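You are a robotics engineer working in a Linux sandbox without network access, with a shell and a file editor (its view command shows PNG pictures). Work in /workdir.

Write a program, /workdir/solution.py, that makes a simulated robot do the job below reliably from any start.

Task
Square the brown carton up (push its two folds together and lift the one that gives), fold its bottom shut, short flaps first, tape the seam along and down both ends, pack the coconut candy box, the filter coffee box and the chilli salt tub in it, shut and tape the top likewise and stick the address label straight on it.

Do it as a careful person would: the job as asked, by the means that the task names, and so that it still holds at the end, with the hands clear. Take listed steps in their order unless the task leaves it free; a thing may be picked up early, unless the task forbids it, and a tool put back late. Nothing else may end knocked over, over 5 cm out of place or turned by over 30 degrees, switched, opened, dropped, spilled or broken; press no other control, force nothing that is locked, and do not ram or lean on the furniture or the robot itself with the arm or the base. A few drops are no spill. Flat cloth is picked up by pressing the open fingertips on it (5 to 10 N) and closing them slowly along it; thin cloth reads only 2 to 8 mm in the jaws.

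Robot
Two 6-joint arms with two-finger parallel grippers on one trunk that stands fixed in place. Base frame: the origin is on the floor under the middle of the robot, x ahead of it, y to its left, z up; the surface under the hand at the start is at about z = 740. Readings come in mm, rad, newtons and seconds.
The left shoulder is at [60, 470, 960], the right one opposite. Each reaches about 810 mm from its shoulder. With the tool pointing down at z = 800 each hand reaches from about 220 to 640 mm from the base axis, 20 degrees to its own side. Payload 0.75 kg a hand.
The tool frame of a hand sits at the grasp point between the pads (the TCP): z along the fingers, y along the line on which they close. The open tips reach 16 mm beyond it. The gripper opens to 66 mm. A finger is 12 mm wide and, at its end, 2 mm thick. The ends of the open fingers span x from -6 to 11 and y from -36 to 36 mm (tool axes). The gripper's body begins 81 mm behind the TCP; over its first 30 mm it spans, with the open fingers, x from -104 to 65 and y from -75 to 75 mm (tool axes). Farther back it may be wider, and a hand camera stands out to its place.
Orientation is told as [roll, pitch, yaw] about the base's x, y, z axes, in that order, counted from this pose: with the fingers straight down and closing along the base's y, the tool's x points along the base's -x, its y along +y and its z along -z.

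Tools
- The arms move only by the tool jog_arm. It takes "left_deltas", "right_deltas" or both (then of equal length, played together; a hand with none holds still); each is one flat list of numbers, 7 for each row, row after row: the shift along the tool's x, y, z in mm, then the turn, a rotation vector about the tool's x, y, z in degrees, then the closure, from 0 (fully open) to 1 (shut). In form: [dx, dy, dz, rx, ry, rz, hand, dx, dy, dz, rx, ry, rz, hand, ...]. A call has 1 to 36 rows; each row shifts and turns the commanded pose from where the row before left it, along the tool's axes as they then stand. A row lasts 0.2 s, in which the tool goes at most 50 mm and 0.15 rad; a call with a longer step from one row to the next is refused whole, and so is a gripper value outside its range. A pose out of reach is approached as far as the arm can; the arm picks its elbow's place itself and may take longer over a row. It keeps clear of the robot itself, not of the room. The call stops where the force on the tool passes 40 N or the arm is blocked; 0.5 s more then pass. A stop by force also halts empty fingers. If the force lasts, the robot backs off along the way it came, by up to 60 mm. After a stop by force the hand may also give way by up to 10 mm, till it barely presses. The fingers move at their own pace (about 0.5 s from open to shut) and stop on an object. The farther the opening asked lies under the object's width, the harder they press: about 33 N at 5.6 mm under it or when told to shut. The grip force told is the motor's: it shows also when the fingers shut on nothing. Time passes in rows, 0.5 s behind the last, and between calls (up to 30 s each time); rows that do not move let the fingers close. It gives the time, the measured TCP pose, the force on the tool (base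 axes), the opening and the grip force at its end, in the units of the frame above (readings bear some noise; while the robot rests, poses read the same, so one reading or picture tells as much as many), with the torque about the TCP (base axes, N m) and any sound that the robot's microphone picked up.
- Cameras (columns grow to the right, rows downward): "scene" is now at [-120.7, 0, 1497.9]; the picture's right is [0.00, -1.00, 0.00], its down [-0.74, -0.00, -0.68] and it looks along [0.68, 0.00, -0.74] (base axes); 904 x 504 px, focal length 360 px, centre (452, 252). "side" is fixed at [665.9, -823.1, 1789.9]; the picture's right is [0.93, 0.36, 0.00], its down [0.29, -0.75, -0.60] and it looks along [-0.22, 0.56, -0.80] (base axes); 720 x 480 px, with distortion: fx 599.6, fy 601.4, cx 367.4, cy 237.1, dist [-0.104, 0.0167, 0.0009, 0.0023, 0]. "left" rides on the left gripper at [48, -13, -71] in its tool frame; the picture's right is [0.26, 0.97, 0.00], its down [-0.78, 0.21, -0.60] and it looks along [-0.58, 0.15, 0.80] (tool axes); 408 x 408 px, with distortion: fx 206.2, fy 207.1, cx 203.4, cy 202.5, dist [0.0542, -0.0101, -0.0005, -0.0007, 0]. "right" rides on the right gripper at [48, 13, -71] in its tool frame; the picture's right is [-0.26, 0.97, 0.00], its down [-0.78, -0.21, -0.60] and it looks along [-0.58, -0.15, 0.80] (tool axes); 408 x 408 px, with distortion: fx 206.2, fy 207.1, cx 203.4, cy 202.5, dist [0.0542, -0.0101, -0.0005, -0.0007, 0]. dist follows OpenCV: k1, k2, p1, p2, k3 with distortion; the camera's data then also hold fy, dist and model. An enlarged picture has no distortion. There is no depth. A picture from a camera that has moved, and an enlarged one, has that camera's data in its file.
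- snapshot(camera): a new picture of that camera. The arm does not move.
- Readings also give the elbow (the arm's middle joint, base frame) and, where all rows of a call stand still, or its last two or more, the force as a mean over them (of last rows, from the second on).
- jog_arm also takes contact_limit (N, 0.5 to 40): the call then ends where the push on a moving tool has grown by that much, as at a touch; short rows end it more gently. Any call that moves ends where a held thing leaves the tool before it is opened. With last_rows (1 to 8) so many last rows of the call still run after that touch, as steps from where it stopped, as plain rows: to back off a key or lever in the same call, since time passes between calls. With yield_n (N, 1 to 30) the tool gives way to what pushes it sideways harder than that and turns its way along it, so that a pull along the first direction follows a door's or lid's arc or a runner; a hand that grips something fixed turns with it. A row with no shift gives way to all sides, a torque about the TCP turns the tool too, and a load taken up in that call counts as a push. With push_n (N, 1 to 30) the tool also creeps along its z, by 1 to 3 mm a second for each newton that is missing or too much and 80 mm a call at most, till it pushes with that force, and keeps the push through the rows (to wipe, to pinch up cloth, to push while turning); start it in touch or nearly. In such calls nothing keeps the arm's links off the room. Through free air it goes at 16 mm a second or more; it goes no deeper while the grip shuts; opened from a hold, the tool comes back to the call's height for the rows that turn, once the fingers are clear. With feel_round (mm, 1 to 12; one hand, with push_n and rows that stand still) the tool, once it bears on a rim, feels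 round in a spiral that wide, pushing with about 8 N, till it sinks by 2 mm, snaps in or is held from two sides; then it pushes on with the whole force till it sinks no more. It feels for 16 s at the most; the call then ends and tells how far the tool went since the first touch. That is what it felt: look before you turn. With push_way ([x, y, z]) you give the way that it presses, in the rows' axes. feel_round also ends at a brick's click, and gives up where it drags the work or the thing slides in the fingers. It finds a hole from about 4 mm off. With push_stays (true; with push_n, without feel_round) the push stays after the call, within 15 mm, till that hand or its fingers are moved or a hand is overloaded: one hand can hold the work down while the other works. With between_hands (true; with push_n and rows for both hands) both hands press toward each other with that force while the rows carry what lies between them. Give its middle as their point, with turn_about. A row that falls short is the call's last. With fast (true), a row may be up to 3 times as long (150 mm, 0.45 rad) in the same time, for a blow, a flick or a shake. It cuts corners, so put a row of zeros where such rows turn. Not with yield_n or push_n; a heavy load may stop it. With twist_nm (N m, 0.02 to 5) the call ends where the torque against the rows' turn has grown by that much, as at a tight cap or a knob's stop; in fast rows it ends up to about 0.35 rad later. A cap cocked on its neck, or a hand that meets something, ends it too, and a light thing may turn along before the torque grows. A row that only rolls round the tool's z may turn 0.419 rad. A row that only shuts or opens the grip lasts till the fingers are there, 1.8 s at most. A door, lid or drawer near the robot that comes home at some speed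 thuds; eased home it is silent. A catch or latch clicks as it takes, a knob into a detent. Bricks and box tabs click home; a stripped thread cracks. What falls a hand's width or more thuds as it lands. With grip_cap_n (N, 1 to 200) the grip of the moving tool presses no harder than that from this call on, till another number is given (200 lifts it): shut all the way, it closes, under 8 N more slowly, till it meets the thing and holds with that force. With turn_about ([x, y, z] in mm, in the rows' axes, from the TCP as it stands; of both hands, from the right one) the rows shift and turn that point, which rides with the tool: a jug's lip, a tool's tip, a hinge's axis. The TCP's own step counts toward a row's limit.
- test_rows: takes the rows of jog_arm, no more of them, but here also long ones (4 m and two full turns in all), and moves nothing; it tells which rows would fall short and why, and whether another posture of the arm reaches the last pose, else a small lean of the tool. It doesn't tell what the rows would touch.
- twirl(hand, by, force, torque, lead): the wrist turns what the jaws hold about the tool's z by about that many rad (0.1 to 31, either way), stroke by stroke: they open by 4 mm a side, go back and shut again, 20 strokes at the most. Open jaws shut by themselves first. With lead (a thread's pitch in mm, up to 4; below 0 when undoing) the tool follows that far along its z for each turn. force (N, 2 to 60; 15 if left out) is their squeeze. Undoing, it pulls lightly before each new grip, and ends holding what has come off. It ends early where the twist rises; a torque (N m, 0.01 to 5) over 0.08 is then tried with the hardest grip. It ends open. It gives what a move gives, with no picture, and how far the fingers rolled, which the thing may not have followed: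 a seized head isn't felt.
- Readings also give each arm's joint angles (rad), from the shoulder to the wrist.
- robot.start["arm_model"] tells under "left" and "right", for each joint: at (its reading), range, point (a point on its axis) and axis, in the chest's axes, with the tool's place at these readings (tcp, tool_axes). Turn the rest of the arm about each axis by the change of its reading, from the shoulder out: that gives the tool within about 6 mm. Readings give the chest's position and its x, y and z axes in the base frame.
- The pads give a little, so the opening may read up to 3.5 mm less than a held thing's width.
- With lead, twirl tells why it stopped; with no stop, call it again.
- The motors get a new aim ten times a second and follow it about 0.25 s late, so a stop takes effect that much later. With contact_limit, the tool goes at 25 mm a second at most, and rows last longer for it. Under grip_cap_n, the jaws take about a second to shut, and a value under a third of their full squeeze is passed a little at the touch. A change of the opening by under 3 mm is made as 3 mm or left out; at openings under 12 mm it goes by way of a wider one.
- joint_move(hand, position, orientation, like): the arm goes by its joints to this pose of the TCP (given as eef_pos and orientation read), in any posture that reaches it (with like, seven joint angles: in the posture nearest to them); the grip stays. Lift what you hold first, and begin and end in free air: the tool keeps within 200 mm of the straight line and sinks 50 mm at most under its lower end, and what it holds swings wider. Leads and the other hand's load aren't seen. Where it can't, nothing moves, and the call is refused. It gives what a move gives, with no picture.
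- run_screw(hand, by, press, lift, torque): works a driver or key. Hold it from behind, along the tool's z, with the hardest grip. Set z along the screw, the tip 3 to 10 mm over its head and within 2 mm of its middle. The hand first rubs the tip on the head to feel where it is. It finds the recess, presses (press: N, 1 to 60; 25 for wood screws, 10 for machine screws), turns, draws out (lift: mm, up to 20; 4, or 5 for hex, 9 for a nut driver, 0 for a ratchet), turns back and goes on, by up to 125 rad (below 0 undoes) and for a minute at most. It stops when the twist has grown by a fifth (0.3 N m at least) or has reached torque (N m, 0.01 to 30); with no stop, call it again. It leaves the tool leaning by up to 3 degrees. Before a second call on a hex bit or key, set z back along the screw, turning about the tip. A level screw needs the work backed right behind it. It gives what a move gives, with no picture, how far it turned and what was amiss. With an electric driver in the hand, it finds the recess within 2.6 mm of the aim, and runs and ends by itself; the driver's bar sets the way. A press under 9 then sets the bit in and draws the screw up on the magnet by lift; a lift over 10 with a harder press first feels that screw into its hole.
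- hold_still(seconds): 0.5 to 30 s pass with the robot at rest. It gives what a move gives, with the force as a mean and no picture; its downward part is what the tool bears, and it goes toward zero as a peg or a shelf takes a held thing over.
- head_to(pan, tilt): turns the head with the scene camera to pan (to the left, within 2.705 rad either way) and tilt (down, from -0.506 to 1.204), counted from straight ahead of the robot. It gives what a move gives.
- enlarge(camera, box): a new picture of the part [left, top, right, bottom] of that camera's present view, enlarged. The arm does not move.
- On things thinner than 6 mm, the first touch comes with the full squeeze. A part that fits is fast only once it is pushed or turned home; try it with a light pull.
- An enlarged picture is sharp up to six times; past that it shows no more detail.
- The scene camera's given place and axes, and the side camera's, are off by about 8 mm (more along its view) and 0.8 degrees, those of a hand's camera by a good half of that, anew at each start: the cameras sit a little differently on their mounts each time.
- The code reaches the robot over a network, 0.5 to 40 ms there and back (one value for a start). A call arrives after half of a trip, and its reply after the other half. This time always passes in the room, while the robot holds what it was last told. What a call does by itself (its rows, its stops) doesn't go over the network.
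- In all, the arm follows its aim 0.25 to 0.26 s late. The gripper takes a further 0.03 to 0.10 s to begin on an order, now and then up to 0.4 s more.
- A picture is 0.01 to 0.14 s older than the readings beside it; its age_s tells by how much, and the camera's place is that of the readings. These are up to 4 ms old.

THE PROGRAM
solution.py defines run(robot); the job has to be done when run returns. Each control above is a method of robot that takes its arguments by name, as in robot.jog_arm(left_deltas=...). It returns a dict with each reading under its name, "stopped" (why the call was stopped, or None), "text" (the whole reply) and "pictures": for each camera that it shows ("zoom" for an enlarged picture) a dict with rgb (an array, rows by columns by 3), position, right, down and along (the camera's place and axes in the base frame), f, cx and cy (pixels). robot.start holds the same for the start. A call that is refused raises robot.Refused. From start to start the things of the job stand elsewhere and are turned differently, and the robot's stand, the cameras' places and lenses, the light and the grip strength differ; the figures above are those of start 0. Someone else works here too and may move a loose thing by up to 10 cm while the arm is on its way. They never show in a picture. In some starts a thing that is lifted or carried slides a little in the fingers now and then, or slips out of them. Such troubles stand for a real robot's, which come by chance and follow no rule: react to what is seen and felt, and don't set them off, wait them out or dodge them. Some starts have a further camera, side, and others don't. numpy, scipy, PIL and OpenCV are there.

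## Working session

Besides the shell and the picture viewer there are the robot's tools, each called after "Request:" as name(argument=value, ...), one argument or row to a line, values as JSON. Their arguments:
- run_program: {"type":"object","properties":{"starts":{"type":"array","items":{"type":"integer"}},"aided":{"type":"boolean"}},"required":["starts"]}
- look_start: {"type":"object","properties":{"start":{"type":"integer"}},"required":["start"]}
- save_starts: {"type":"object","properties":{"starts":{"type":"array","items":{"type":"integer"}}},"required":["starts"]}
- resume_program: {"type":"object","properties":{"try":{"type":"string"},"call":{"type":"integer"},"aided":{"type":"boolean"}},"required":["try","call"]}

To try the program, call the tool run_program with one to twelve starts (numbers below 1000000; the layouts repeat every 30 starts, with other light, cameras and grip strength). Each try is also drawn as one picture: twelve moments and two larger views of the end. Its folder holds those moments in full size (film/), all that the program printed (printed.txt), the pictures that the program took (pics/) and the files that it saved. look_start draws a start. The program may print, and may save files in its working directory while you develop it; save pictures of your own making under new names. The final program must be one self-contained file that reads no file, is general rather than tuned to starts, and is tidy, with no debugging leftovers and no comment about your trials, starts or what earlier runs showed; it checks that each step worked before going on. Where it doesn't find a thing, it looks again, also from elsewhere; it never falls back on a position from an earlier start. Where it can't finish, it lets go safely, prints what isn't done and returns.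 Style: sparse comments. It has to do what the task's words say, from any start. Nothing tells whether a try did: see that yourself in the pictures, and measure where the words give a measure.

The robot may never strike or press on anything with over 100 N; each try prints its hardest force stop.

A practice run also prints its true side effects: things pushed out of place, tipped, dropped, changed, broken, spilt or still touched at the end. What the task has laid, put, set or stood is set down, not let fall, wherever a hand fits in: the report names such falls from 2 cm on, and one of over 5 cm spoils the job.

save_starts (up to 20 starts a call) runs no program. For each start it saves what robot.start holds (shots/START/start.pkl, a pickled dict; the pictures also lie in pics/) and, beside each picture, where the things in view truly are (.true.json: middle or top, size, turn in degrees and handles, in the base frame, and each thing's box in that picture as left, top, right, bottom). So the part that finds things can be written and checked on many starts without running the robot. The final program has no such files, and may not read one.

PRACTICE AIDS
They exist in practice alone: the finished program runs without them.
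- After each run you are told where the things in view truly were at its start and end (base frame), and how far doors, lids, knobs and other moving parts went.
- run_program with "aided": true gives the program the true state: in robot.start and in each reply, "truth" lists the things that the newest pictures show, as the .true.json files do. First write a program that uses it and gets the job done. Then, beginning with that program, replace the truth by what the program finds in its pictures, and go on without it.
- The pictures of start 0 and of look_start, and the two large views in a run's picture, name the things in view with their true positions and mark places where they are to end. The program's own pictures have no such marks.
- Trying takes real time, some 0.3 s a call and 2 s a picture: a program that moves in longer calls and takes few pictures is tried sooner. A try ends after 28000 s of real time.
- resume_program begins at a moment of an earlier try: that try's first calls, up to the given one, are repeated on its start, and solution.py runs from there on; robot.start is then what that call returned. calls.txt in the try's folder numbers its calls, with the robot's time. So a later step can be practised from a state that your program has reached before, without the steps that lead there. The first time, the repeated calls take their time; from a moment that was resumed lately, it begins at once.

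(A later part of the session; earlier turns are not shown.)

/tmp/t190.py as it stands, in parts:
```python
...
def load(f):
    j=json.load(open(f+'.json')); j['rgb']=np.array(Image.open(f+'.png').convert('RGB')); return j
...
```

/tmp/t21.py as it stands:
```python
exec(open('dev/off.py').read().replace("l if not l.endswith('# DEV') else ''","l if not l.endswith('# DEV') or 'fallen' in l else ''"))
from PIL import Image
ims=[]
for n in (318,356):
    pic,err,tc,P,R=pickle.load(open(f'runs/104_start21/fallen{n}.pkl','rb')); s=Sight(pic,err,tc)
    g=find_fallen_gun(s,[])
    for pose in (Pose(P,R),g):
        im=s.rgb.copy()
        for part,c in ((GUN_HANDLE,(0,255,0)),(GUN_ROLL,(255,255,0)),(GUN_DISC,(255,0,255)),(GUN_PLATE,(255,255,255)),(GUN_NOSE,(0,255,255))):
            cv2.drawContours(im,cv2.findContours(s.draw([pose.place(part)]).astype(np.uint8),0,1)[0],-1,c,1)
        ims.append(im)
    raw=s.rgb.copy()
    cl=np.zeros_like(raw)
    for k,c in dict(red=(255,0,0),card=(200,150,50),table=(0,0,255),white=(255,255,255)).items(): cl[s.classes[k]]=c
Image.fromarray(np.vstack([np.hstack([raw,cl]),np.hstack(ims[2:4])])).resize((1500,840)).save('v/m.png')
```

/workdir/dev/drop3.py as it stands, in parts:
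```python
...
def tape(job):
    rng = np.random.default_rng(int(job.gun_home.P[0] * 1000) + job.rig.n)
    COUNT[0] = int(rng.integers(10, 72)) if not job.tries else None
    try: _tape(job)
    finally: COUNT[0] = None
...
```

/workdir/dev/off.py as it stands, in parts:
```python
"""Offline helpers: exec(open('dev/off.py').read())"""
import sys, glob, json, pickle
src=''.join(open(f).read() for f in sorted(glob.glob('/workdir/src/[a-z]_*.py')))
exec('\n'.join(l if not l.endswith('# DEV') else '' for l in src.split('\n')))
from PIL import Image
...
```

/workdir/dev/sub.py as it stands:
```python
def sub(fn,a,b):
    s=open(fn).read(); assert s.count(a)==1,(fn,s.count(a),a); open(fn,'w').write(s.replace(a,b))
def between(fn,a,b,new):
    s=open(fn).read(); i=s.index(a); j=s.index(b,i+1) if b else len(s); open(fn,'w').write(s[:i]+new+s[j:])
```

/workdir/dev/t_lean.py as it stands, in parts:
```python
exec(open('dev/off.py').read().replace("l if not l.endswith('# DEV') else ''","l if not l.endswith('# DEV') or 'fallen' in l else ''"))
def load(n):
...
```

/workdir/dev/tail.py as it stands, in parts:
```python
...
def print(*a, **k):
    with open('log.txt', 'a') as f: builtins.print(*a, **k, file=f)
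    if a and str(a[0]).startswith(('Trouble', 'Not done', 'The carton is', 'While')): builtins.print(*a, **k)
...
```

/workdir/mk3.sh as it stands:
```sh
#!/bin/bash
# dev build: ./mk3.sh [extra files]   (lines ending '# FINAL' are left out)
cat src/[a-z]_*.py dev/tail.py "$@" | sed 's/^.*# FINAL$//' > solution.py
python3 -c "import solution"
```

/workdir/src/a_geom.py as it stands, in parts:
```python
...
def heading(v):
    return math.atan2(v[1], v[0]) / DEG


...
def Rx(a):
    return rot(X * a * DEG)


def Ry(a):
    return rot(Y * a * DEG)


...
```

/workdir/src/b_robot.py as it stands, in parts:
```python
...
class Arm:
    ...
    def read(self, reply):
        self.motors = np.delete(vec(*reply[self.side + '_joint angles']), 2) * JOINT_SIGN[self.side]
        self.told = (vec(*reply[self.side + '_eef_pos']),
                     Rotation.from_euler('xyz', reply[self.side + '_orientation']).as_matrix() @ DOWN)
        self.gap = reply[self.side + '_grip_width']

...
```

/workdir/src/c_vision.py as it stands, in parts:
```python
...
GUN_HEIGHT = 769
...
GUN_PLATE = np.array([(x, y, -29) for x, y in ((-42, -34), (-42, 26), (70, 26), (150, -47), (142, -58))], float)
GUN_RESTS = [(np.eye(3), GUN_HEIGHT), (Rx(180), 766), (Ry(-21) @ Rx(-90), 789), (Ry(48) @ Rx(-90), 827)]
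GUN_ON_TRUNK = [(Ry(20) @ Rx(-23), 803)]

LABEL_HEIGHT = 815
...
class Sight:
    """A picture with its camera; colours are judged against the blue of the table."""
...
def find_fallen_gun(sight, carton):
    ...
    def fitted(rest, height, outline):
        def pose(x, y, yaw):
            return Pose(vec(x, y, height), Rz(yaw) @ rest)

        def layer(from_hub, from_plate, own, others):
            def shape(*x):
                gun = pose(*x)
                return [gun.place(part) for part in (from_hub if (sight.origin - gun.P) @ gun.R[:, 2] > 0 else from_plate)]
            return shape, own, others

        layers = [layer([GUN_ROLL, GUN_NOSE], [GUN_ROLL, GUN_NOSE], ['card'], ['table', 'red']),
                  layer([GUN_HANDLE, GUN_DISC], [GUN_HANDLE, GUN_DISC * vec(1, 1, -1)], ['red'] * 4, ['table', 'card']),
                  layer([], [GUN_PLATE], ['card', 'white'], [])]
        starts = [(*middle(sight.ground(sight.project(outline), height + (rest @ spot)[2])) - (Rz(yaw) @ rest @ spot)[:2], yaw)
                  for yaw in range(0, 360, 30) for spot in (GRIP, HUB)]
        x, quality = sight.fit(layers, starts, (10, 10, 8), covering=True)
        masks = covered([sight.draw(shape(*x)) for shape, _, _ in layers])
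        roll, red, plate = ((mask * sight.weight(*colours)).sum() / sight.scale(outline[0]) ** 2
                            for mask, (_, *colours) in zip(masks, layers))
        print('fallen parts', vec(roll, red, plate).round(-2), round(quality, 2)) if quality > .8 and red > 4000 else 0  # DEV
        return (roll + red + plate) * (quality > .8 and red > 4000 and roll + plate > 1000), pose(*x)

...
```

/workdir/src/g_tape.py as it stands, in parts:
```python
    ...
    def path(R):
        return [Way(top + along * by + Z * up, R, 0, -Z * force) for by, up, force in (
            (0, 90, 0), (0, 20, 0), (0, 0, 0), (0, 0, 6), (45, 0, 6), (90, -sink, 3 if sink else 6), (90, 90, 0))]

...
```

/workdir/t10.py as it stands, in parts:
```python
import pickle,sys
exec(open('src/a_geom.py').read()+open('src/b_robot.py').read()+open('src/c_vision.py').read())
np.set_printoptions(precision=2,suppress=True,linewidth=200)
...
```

View /workdir/v/m.png

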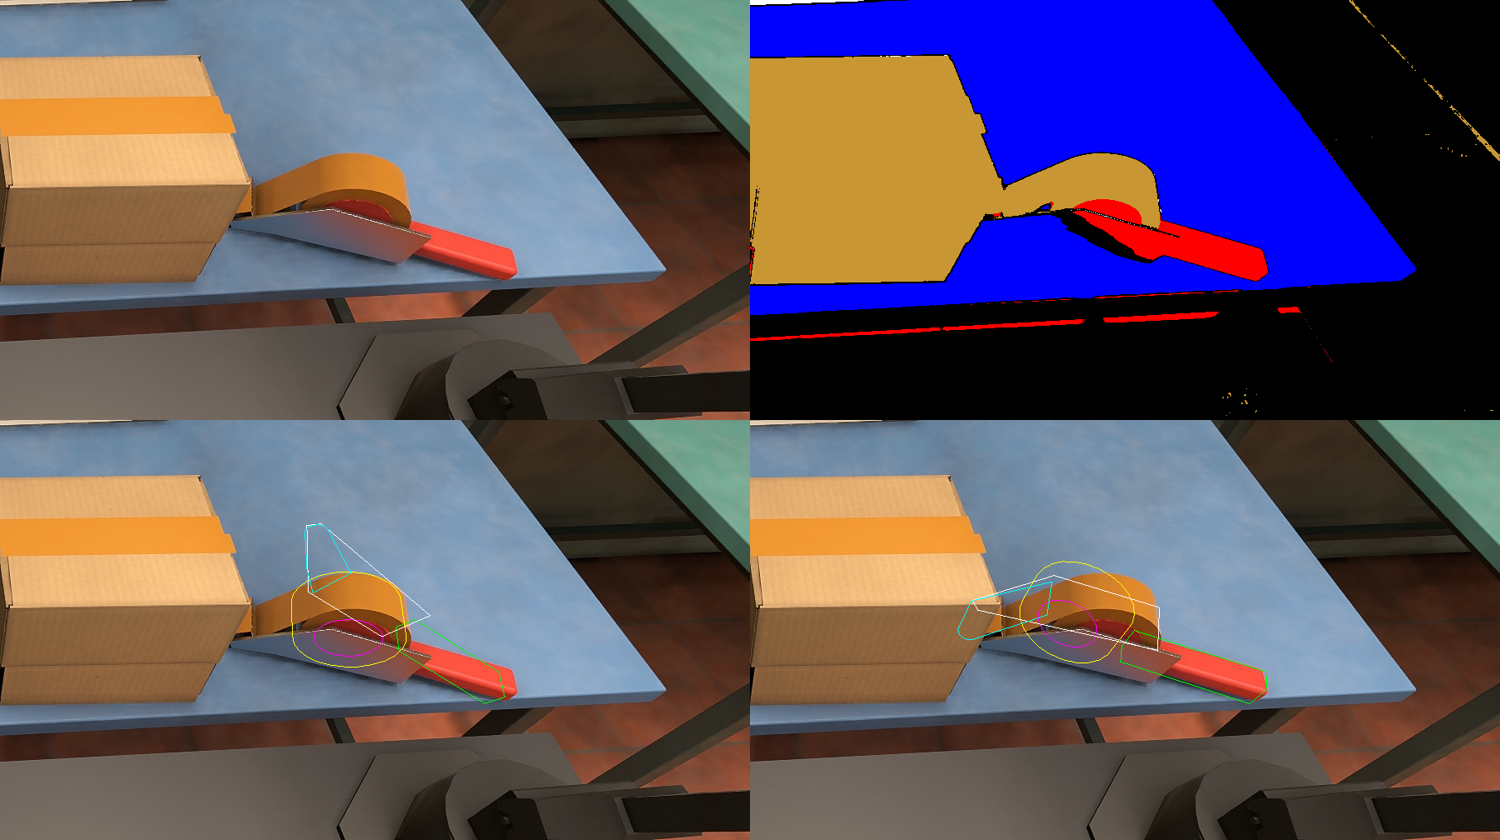

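```bash
cd /workdir && python3 - <<'E'
import sys; sys.path.insert(0,'dev')
from sub import *
sub('src/c_vision.py',"""GUN_RESTS = [(np.eye(3), GUN_HEIGHT), (Rx(180), 766), (Ry(-21) @ Rx(-90), 789), (Ry(48) @ Rx(-90), 827)]
""","""GUN_RESTS = [(np.eye(3), GUN_HEIGHT), (Rx(180), 766),
             (Ry(-21) @ Rx(-90), 789), (Ry(48) @ Rx(-90), 827), (Ry(-6.5) @ Rx(90), 786)]
""")
E
python3 /tmp/t21.py; ls runs/*/fallen*.pkl | cut -d_ -f1 | sort | uniq -c
```

```text
fallen parts [  700. 18700.  6500.] 0.83
fallen parts [ 8600. 18100.   300.] 0.94
fallen parts [  500. 19200.  7000.] 0.83
fallen parts [ 8800. 18500.   400.] 0.94
fallen parts [ -800. 15400.     0.] 0.85
fallen parts [ 7100. 14900.   200.] 0.94
fallen [ 0. 26.  0.  0. 27.  0. 27.  0.  0. 28.  0.  0.  0.  0. 22.  0.]
fallen parts [    0. 21100.  7000.] 0.83
fallen parts [ 8400. 19300.   400.] 0.94
fallen parts [  100. 21600.  7100.] 0.83
fallen parts [ 8600. 19700.   500.] 0.94
fallen parts [ 1100. 15400.  4600.] 0.83
fallen parts [ 6900. 15900.   400.] 0.94
fallen [ 0. 28.  0.  0. 28.  0. 29.  0.  0. 29.  0. 21.  0.  0. 23.  0.]
     38 runs/091
     16 runs/093
     26 runs/094
      5 runs/104
```

```bash
cd /workdir && python3 - <<'E'
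import sys; sys.path.insert(0,'dev')
from sub import *
sub('src/c_vision.py',"return (roll + red + plate) * (quality > .8","return (roll + red + plate) * quality * (quality > .8")
E
(python3 dev/falltest.py 091 104 > /tmp/f1.txt 2>&1 &); python3 dev/falltest.py 093 094 > /tmp/f2.txt 2>&1; sleep 60; cat /tmp/f1.txt /tmp/f2.txt | grep -v "^fallen parts" | paste - - | awk '{$1=$1};1' | sed 's/\. / /g' | cut -c1-230
```

```text
fallen [ 0 27 31 0 21.] BAD 091_start60/fallen72.pkl 798.0 [ 0.3 -0.9 0 ] [ 7 -11 -11.] [ 6 -10 -8.] 2 3s
fallen [31 29 0 0 25 0 32 26 0 0 21 0.] 091_start60/fallen80.pkl 769.0 [ 0 -0 1.] [-3 -8 -0.] [-3 -8 0.] 0 6s
fallen [31 25 0 0 22 0 32 21 0 0 21 0.] 091_start60/fallen96.pkl 769.0 [ 0 -0 1.] [ -2 -11 -0.] [ -2 -11 0.] 0 5s
fallen [ 0 0 0 20 0 0 0 0 15 0.] BAD 091_start60/fallen129.pkl 827.0 [-0.9 0.4 -0 ] [ -6 -11 1.] [-6 -5 -3.] 179 6s
fallen [ 0 33 0 0 26 0 30 0 0 23.] 091_start60/fallen137.pkl 767.0 [ 0.1 0 -1 ] [ -8 -12 5.] [ -5 -15 -3.] 5 6s
fallen [ 0 0 30 0 25.] 091_start65/fallen77.pkl 789.0 [ 0.4 -0.9 0 ] [ 0 3 -0.] [1 4 0.] 1 3s
fallen [35 0 0 0 0 31 0 0 0 0.] 091_start65/fallen85.pkl 769.0 [ 0 -0 1.] [-0 3 -0.] [0 3 0.] 0 5s
fallen [0 0 0 0 0.] BAD 091_start65/fallen111.pkl 992.0 [-0.9 0.4 -0 ] none 3s
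fallen [ 0 29 18 0 20 0 31 19 0 21.] 091_start72/fallen72.pkl 779.0 [ 0.1 0 -1 ] [13 -0 -7.] [ 13 -1 -15.] 4 5s
fallen [40 32 22 0 28 41 22 0 0 30.] BAD 091_start72/fallen94.pkl 777.0 [-0.1 -0 1 ] [ 13 0 -13.] [11 0 -6.] 3 5s
fallen [37 0 0 0 0 42 0 0 0 0.] 091_start72/fallen124.pkl 769.0 [ 0 -0 1.] [9 8 0.] [ 8 9 -0.] 1 5s
fallen [17 0 18 0 0 0 0 0 0 0 0.] BAD 091_start72/fallen168.pkl 785.0 [ 0.5 -0.8 0.2] [-1 2 22.] [ 6 -4 -3.] 16 5s
fallen [ 0 0 19 0 0 0 0 17 0 0 0.] BAD 091_start72/fallen177.pkl 789.0 [ 0.5 -0.8 0.4] [ 7 9 11.] [ -2 -12 -5.] 32 5s
fallen [ 0 0 17 0 0 0 0 15 0 0 0.] BAD 091_start72/fallen199.pkl 789.0 [0.1 0.8 0.6] [6 9 7.] [-15 -9 -6.] 141 5s
fallen [ 0 0 18 0 0 0 0 15 0 0 0.] BAD 091_start72/fallen214.pkl 788.0 [ 0.4 -0.7 0.7] [6 8 5.] [-17 -10 -1.] 47 5s
fallen [0 0 0 0 0.] BAD 104_start16/fallen362.pkl 769.0 [-0 0 1.] none 3s
fallen [ 0 20 0 0 24 0 20 0 0 25 0 16 0 0 20 0.] BAD 104_start21/fallen318.pkl 786.0 [ 0.5 -0.9 -0 ] [-5 7 -2.] [-5 5 5.] 180 8s
fallen [0 0 0 0 0.] BAD 104_start3/fallen382.pkl 769.0 [ 0 -0 1.] none 3s
fallen [ 0 21 39 0 31.] 093_start25/fallen62.pkl 789.0 [ 0.4 -0.9 0 ] [-5 2 -1.] [-5 1 0.] 0 3s
fallen [35 0 0 0 0 31 0 0 0 0.] 093_start25/fallen70.pkl 769.0 [ 0 -0 1.] [-4 2 -0.] [-4 2 0.] 0 5s
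fallen [35 0 0 0 0 30 0 0 0 0.] 093_start25/fallen117.pkl 769.0 [-0 0 1.] [-3 1 0.] [-3 1 -0.] 0 5s
fallen [ 0 0 0 19 0 0 0 0 18 0.] 093_start25/fallen152.pkl 827.0 [-0.7 -0.7 0 ] [-7 1 -0.] [-6 3 0.] 2 5s
fallen [36 0 0 0 0 41 0 0 0 0.] 093_start25/fallen160.pkl 769.0 [ 0 -0 1.] [-6 5 -0.] [-6 4 0.] 1 5s
fallen [ 0 0 36 0 25 0 0 41 0 29.] 093_start26/fallen73.pkl 788.0 [ 0.4 -0.9 -0 ] [2 0 3.] [ 2 -3 0.] 2 6s
fallen [35 0 0 0 0 40 0 0 0 0.] 093_start26/fallen92.pkl 769.0 [ 0 -0 1.] [-1 1 0.] [-1 2 0.] 0 5s
fallen [ 0 19 0 29 0 0 20 0 28 18.] 093_start26/fallen127.pkl 827.0 [-0.7 -0.7 0 ] [-2 -2 0.] [-3 3 -0.] 4 5s
fallen [ 0 22 40 0 25 0 25 45 0 28.] 093_start26/fallen135.pkl 789.0 [ 0.4 -0.9 0 ] [ 2 -2 -0.] [ 2 -2 0.] 0 6s
fallen [37 0 0 0 0 42 22 0 0 0.] 093_start26/fallen149.pkl 769.0 [-0 0 1.] [-0 1 0.] [ 0 1 -0.] 0 5s
fallen [ 0 19 0 27 0 0 19 0 26 18.] 093_start26/fallen184.pkl 827.0 [-0.7 -0.7 0 ] [-2 -1 -0.] [-2 3 0.] 4 5s
fallen [ 0 0 36 0 24 0 0 41 0 28.] 093_start26/fallen192.pkl 789.0 [ 0.4 -0.9 -0 ] [ 0 -0 -1.] [ 0 -1 0.] 1 6s
fallen [36 19 0 0 0 41 0 0 0 0.] 093_start26/fallen206.pkl 769.0 [-0 0 1.] [-1 2 0.] [-0 1 -0.] 1 5s
fallen [ 0 0 35 0 26 0 0 41 0 31 0 0 0 0 0 0 0 0 26 0 20 0.] 094_start10/fallen236.pkl 789.0 [ 0.4 -0.9 -0 ] [-8 3 1.] [-7 3 -1.] 1 11s
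fallen [ 0 18 18 0 0 0 0 0 0 0 15 0 0 16 0 0 0 0 0 0 0 0 0 0.] BAD 094_start10/fallen288.pkl 799.0 [-0.3 -0.2 -0.9] [ 24 -31 -57.] [-9 45 8.] 88 12s
fallen [ 0 16 0 0 0 0 17 0 0 0.] 094_start13/fallen395.pkl 767.0 [ 0.1 0 -1 ] [-0 -3 4.] [ 1 -3 -3.] 4 4s
fallen [ 0 0 26 0 0.] 094_start13/fallen469.pkl 789.0 [ 0.4 -0.9 0 ] [-3 -0 -1.] [-2 0 0.] 1 2s
fallen [ 0 16 0 0 0 0 14 0 0 0.] 094_start17/fallen241.pkl 767.0 [ 0.1 0 -1 ] [ 6 -2 5.] [ 5 -4 -3.] 4 4s
fallen [35 0 0 0 0 36 0 0 0 0.] 094_start2/fallen272.pkl 769.0 [ 0 -0 1.] [-9 6 -0.] [-9 6 0.] 0 4s
fallen [0 0 0 0 0 0 0 0 0 0.] BAD 094_start2/fallen322.pkl 767.0 [ 0.1 -0 -1 ] none 4s
fallen [ 0 14 0 0 0 0 0 16 0 0 0.] 094_start20/fallen241.pkl 767.0 [ 0.1 -0 -1 ] [-0 2 7.] [-2 -3 -4.] 6 4s
fallen [ 0 0 36 0 0 0 0 34 0 0.] 094_start27/fallen228.pkl 789.0 [ 0.4 -0.9 -0 ] [-5 1 -1.] [-6 1 0.] 0 4s
fallen [ 0 22 18 0 16 0 0 27 21 0 19.] 094_start27/fallen290.pkl 767.0 [ 0.1 -0 -1 ] [-4 2 4.] [-3 -3 -3.] 6 5s
fallen [ 0 21 17 0 15 0 0 25 20 0 18.] 094_start27/fallen309.pkl 767.0 [ 0.1 -0 -1 ] [-3 2 4.] [-2 -2 -3.] 6 5s
fallen [ 0 21 0 0 0 0 0 25 21 0 0.] 094_start27/fallen328.pkl 767.0 [ 0.1 -0 -1 ] [-5 3 4.] [-4 -3 -3.] 5 5s
fallen [ 0 0 41 0 0 0 0 40 0 0.] 094_start8/fallen229.pkl 789.0 [ 0.4 -0.9 0 ] [ 3 5 -0.] [3 4 0.] 0 4s
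fallen [ 0 0 33 0 20 0 0 35 0 21 0 0 41 0 24.] BAD 094_start8/fallen288.pkl 785.0 [ 0.4 -0.9 0 ] [-3 13 12.] [3 5 1.] 7 6s
fallen [36 0 0 0 0 38 0 0 0 0 37 0 0 0 0.] 094_start8/fallen339.pkl 769.0 [ 0 -0 1.] [-1 8 -0.] [1 7 0.] 1 6s
fallen [0 0 0 0 0 0.] BAD 094_start8/fallen399.pkl 761.0 [ 0.9 0.3 -0.3] none 2s
```

```bash
cd /workdir && grep -B8 "094_start2/fallen322" /tmp/f2.txt | head; cat > /tmp/t2.py <<'E'
exec(open('dev/off.py').read().replace("l if not l.endswith('# DEV') else ''","l if not l.endswith('# DEV') or 'fallen' in l else ''"))
from PIL import Image
ims=[]
for f in ('094_start2/fallen322','094_start10/fallen288','104_start16/fallen362','094_start8/fallen399'):
    pic,err,tc,P,R=pickle.load(open(f'runs/{f}.pkl','rb')); s=Sight(pic,err,tc); print(P,heading(R[:,0]))
    ims.append(cv2.resize(s.rgb,(600,336)))
Image.fromarray(np.vstack([np.hstack(ims[:2]),np.hstack(ims[2:4])])).save('v/m.png')
E
python3 /tmp/t2.py; grep -n "def search" -A22 src/d_start.py
```

```text
fallen parts [ 9300. 29000.     0.] 0.92
fallen parts [ 9500. 29600.     0.] 0.92
fallen [35.  0.  0.  0.  0. 36.  0.  0.  0.  0.]
      094_start2/fallen272.pkl 769.0 [ 0. -0.  1.] [-9.  6. -0.] [-9.  6.  0.] 0 4s
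fallen parts [  -0. 7800.    0.] 0.93
fallen parts [ 200. 7400.    0.] 0.8
fallen parts [ 500. 7500.    0.] 0.87
fallen [0. 0. 0. 0. 0. 0. 0. 0. 0. 0.]
  BAD 094_start2/fallen322.pkl 767.0 [ 0.1 -0.  -1. ] none 4s
[ 404. -400.  767.] -7.929809093257472
[ 313. -385.  799.] 20.73833613533386
[ 481. -407.  769.] 44.97934085440966
[ 245. -582.  761.] 112.02017099558951
90:def search(rig, find, near=None, height=260):
91-    """Look for a thing about the place where it should be, then everywhere, then with the arms and the head moved."""
92-    if near is not None:
93-        try:
94-            return find(rig.look(near, height))
95-        except Failed:
96-            pass
97-    try:
98-        return find(rig.look(vec(430, -80, TABLE), 760))
99-    except Failed:
100-        pass
101-    for pan in (.3, -.4):
102-        rig.face(pan, HEAD[1])
103-        try:
104-            return find(rig.look(vec(430, 700 * pan, TABLE), 760))
105-        except Failed as failure:
106-            reason = failure
107-        finally:
108-            rig.face(*HEAD)
109-    raise reason
110-
111-
112-class Job:
```

View /workdir/v/m.png

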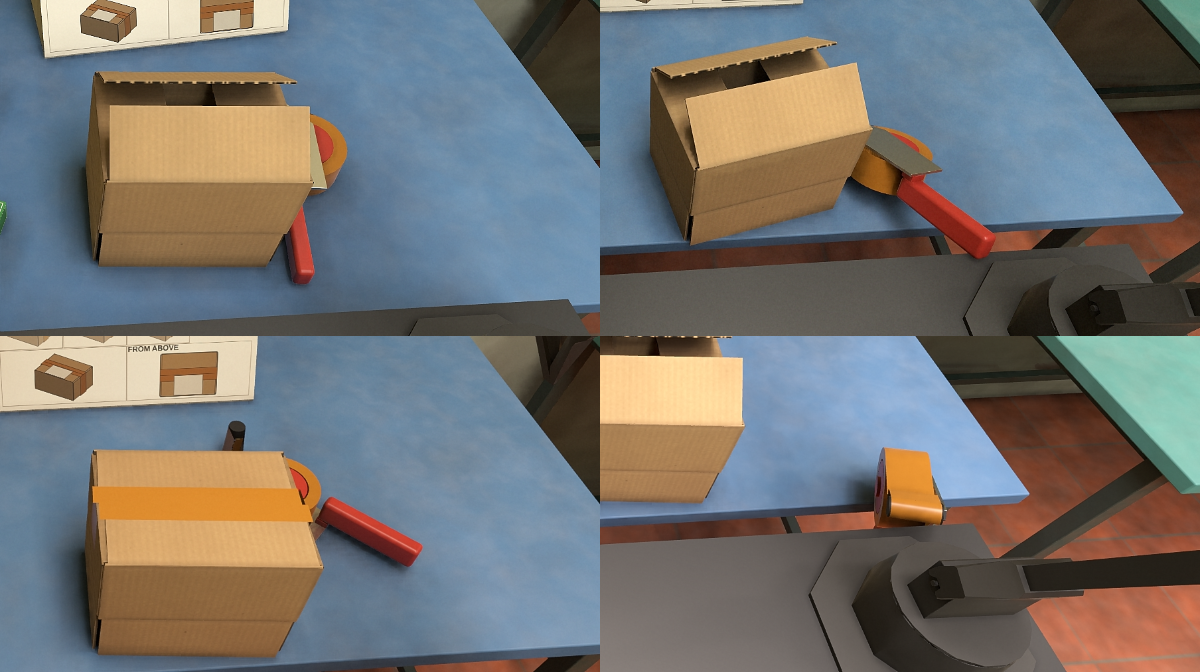

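```bash
cd /workdir && echo "LAST = 5" > /tmp/last5.py && sed -i 's/int(rng.integers(10, 72))/int(rng.integers(10, 150))/' dev/drop3.py && ./mk3.sh dev/drop3.py /tmp/last5.py && echo ok
```

```text
ok
```

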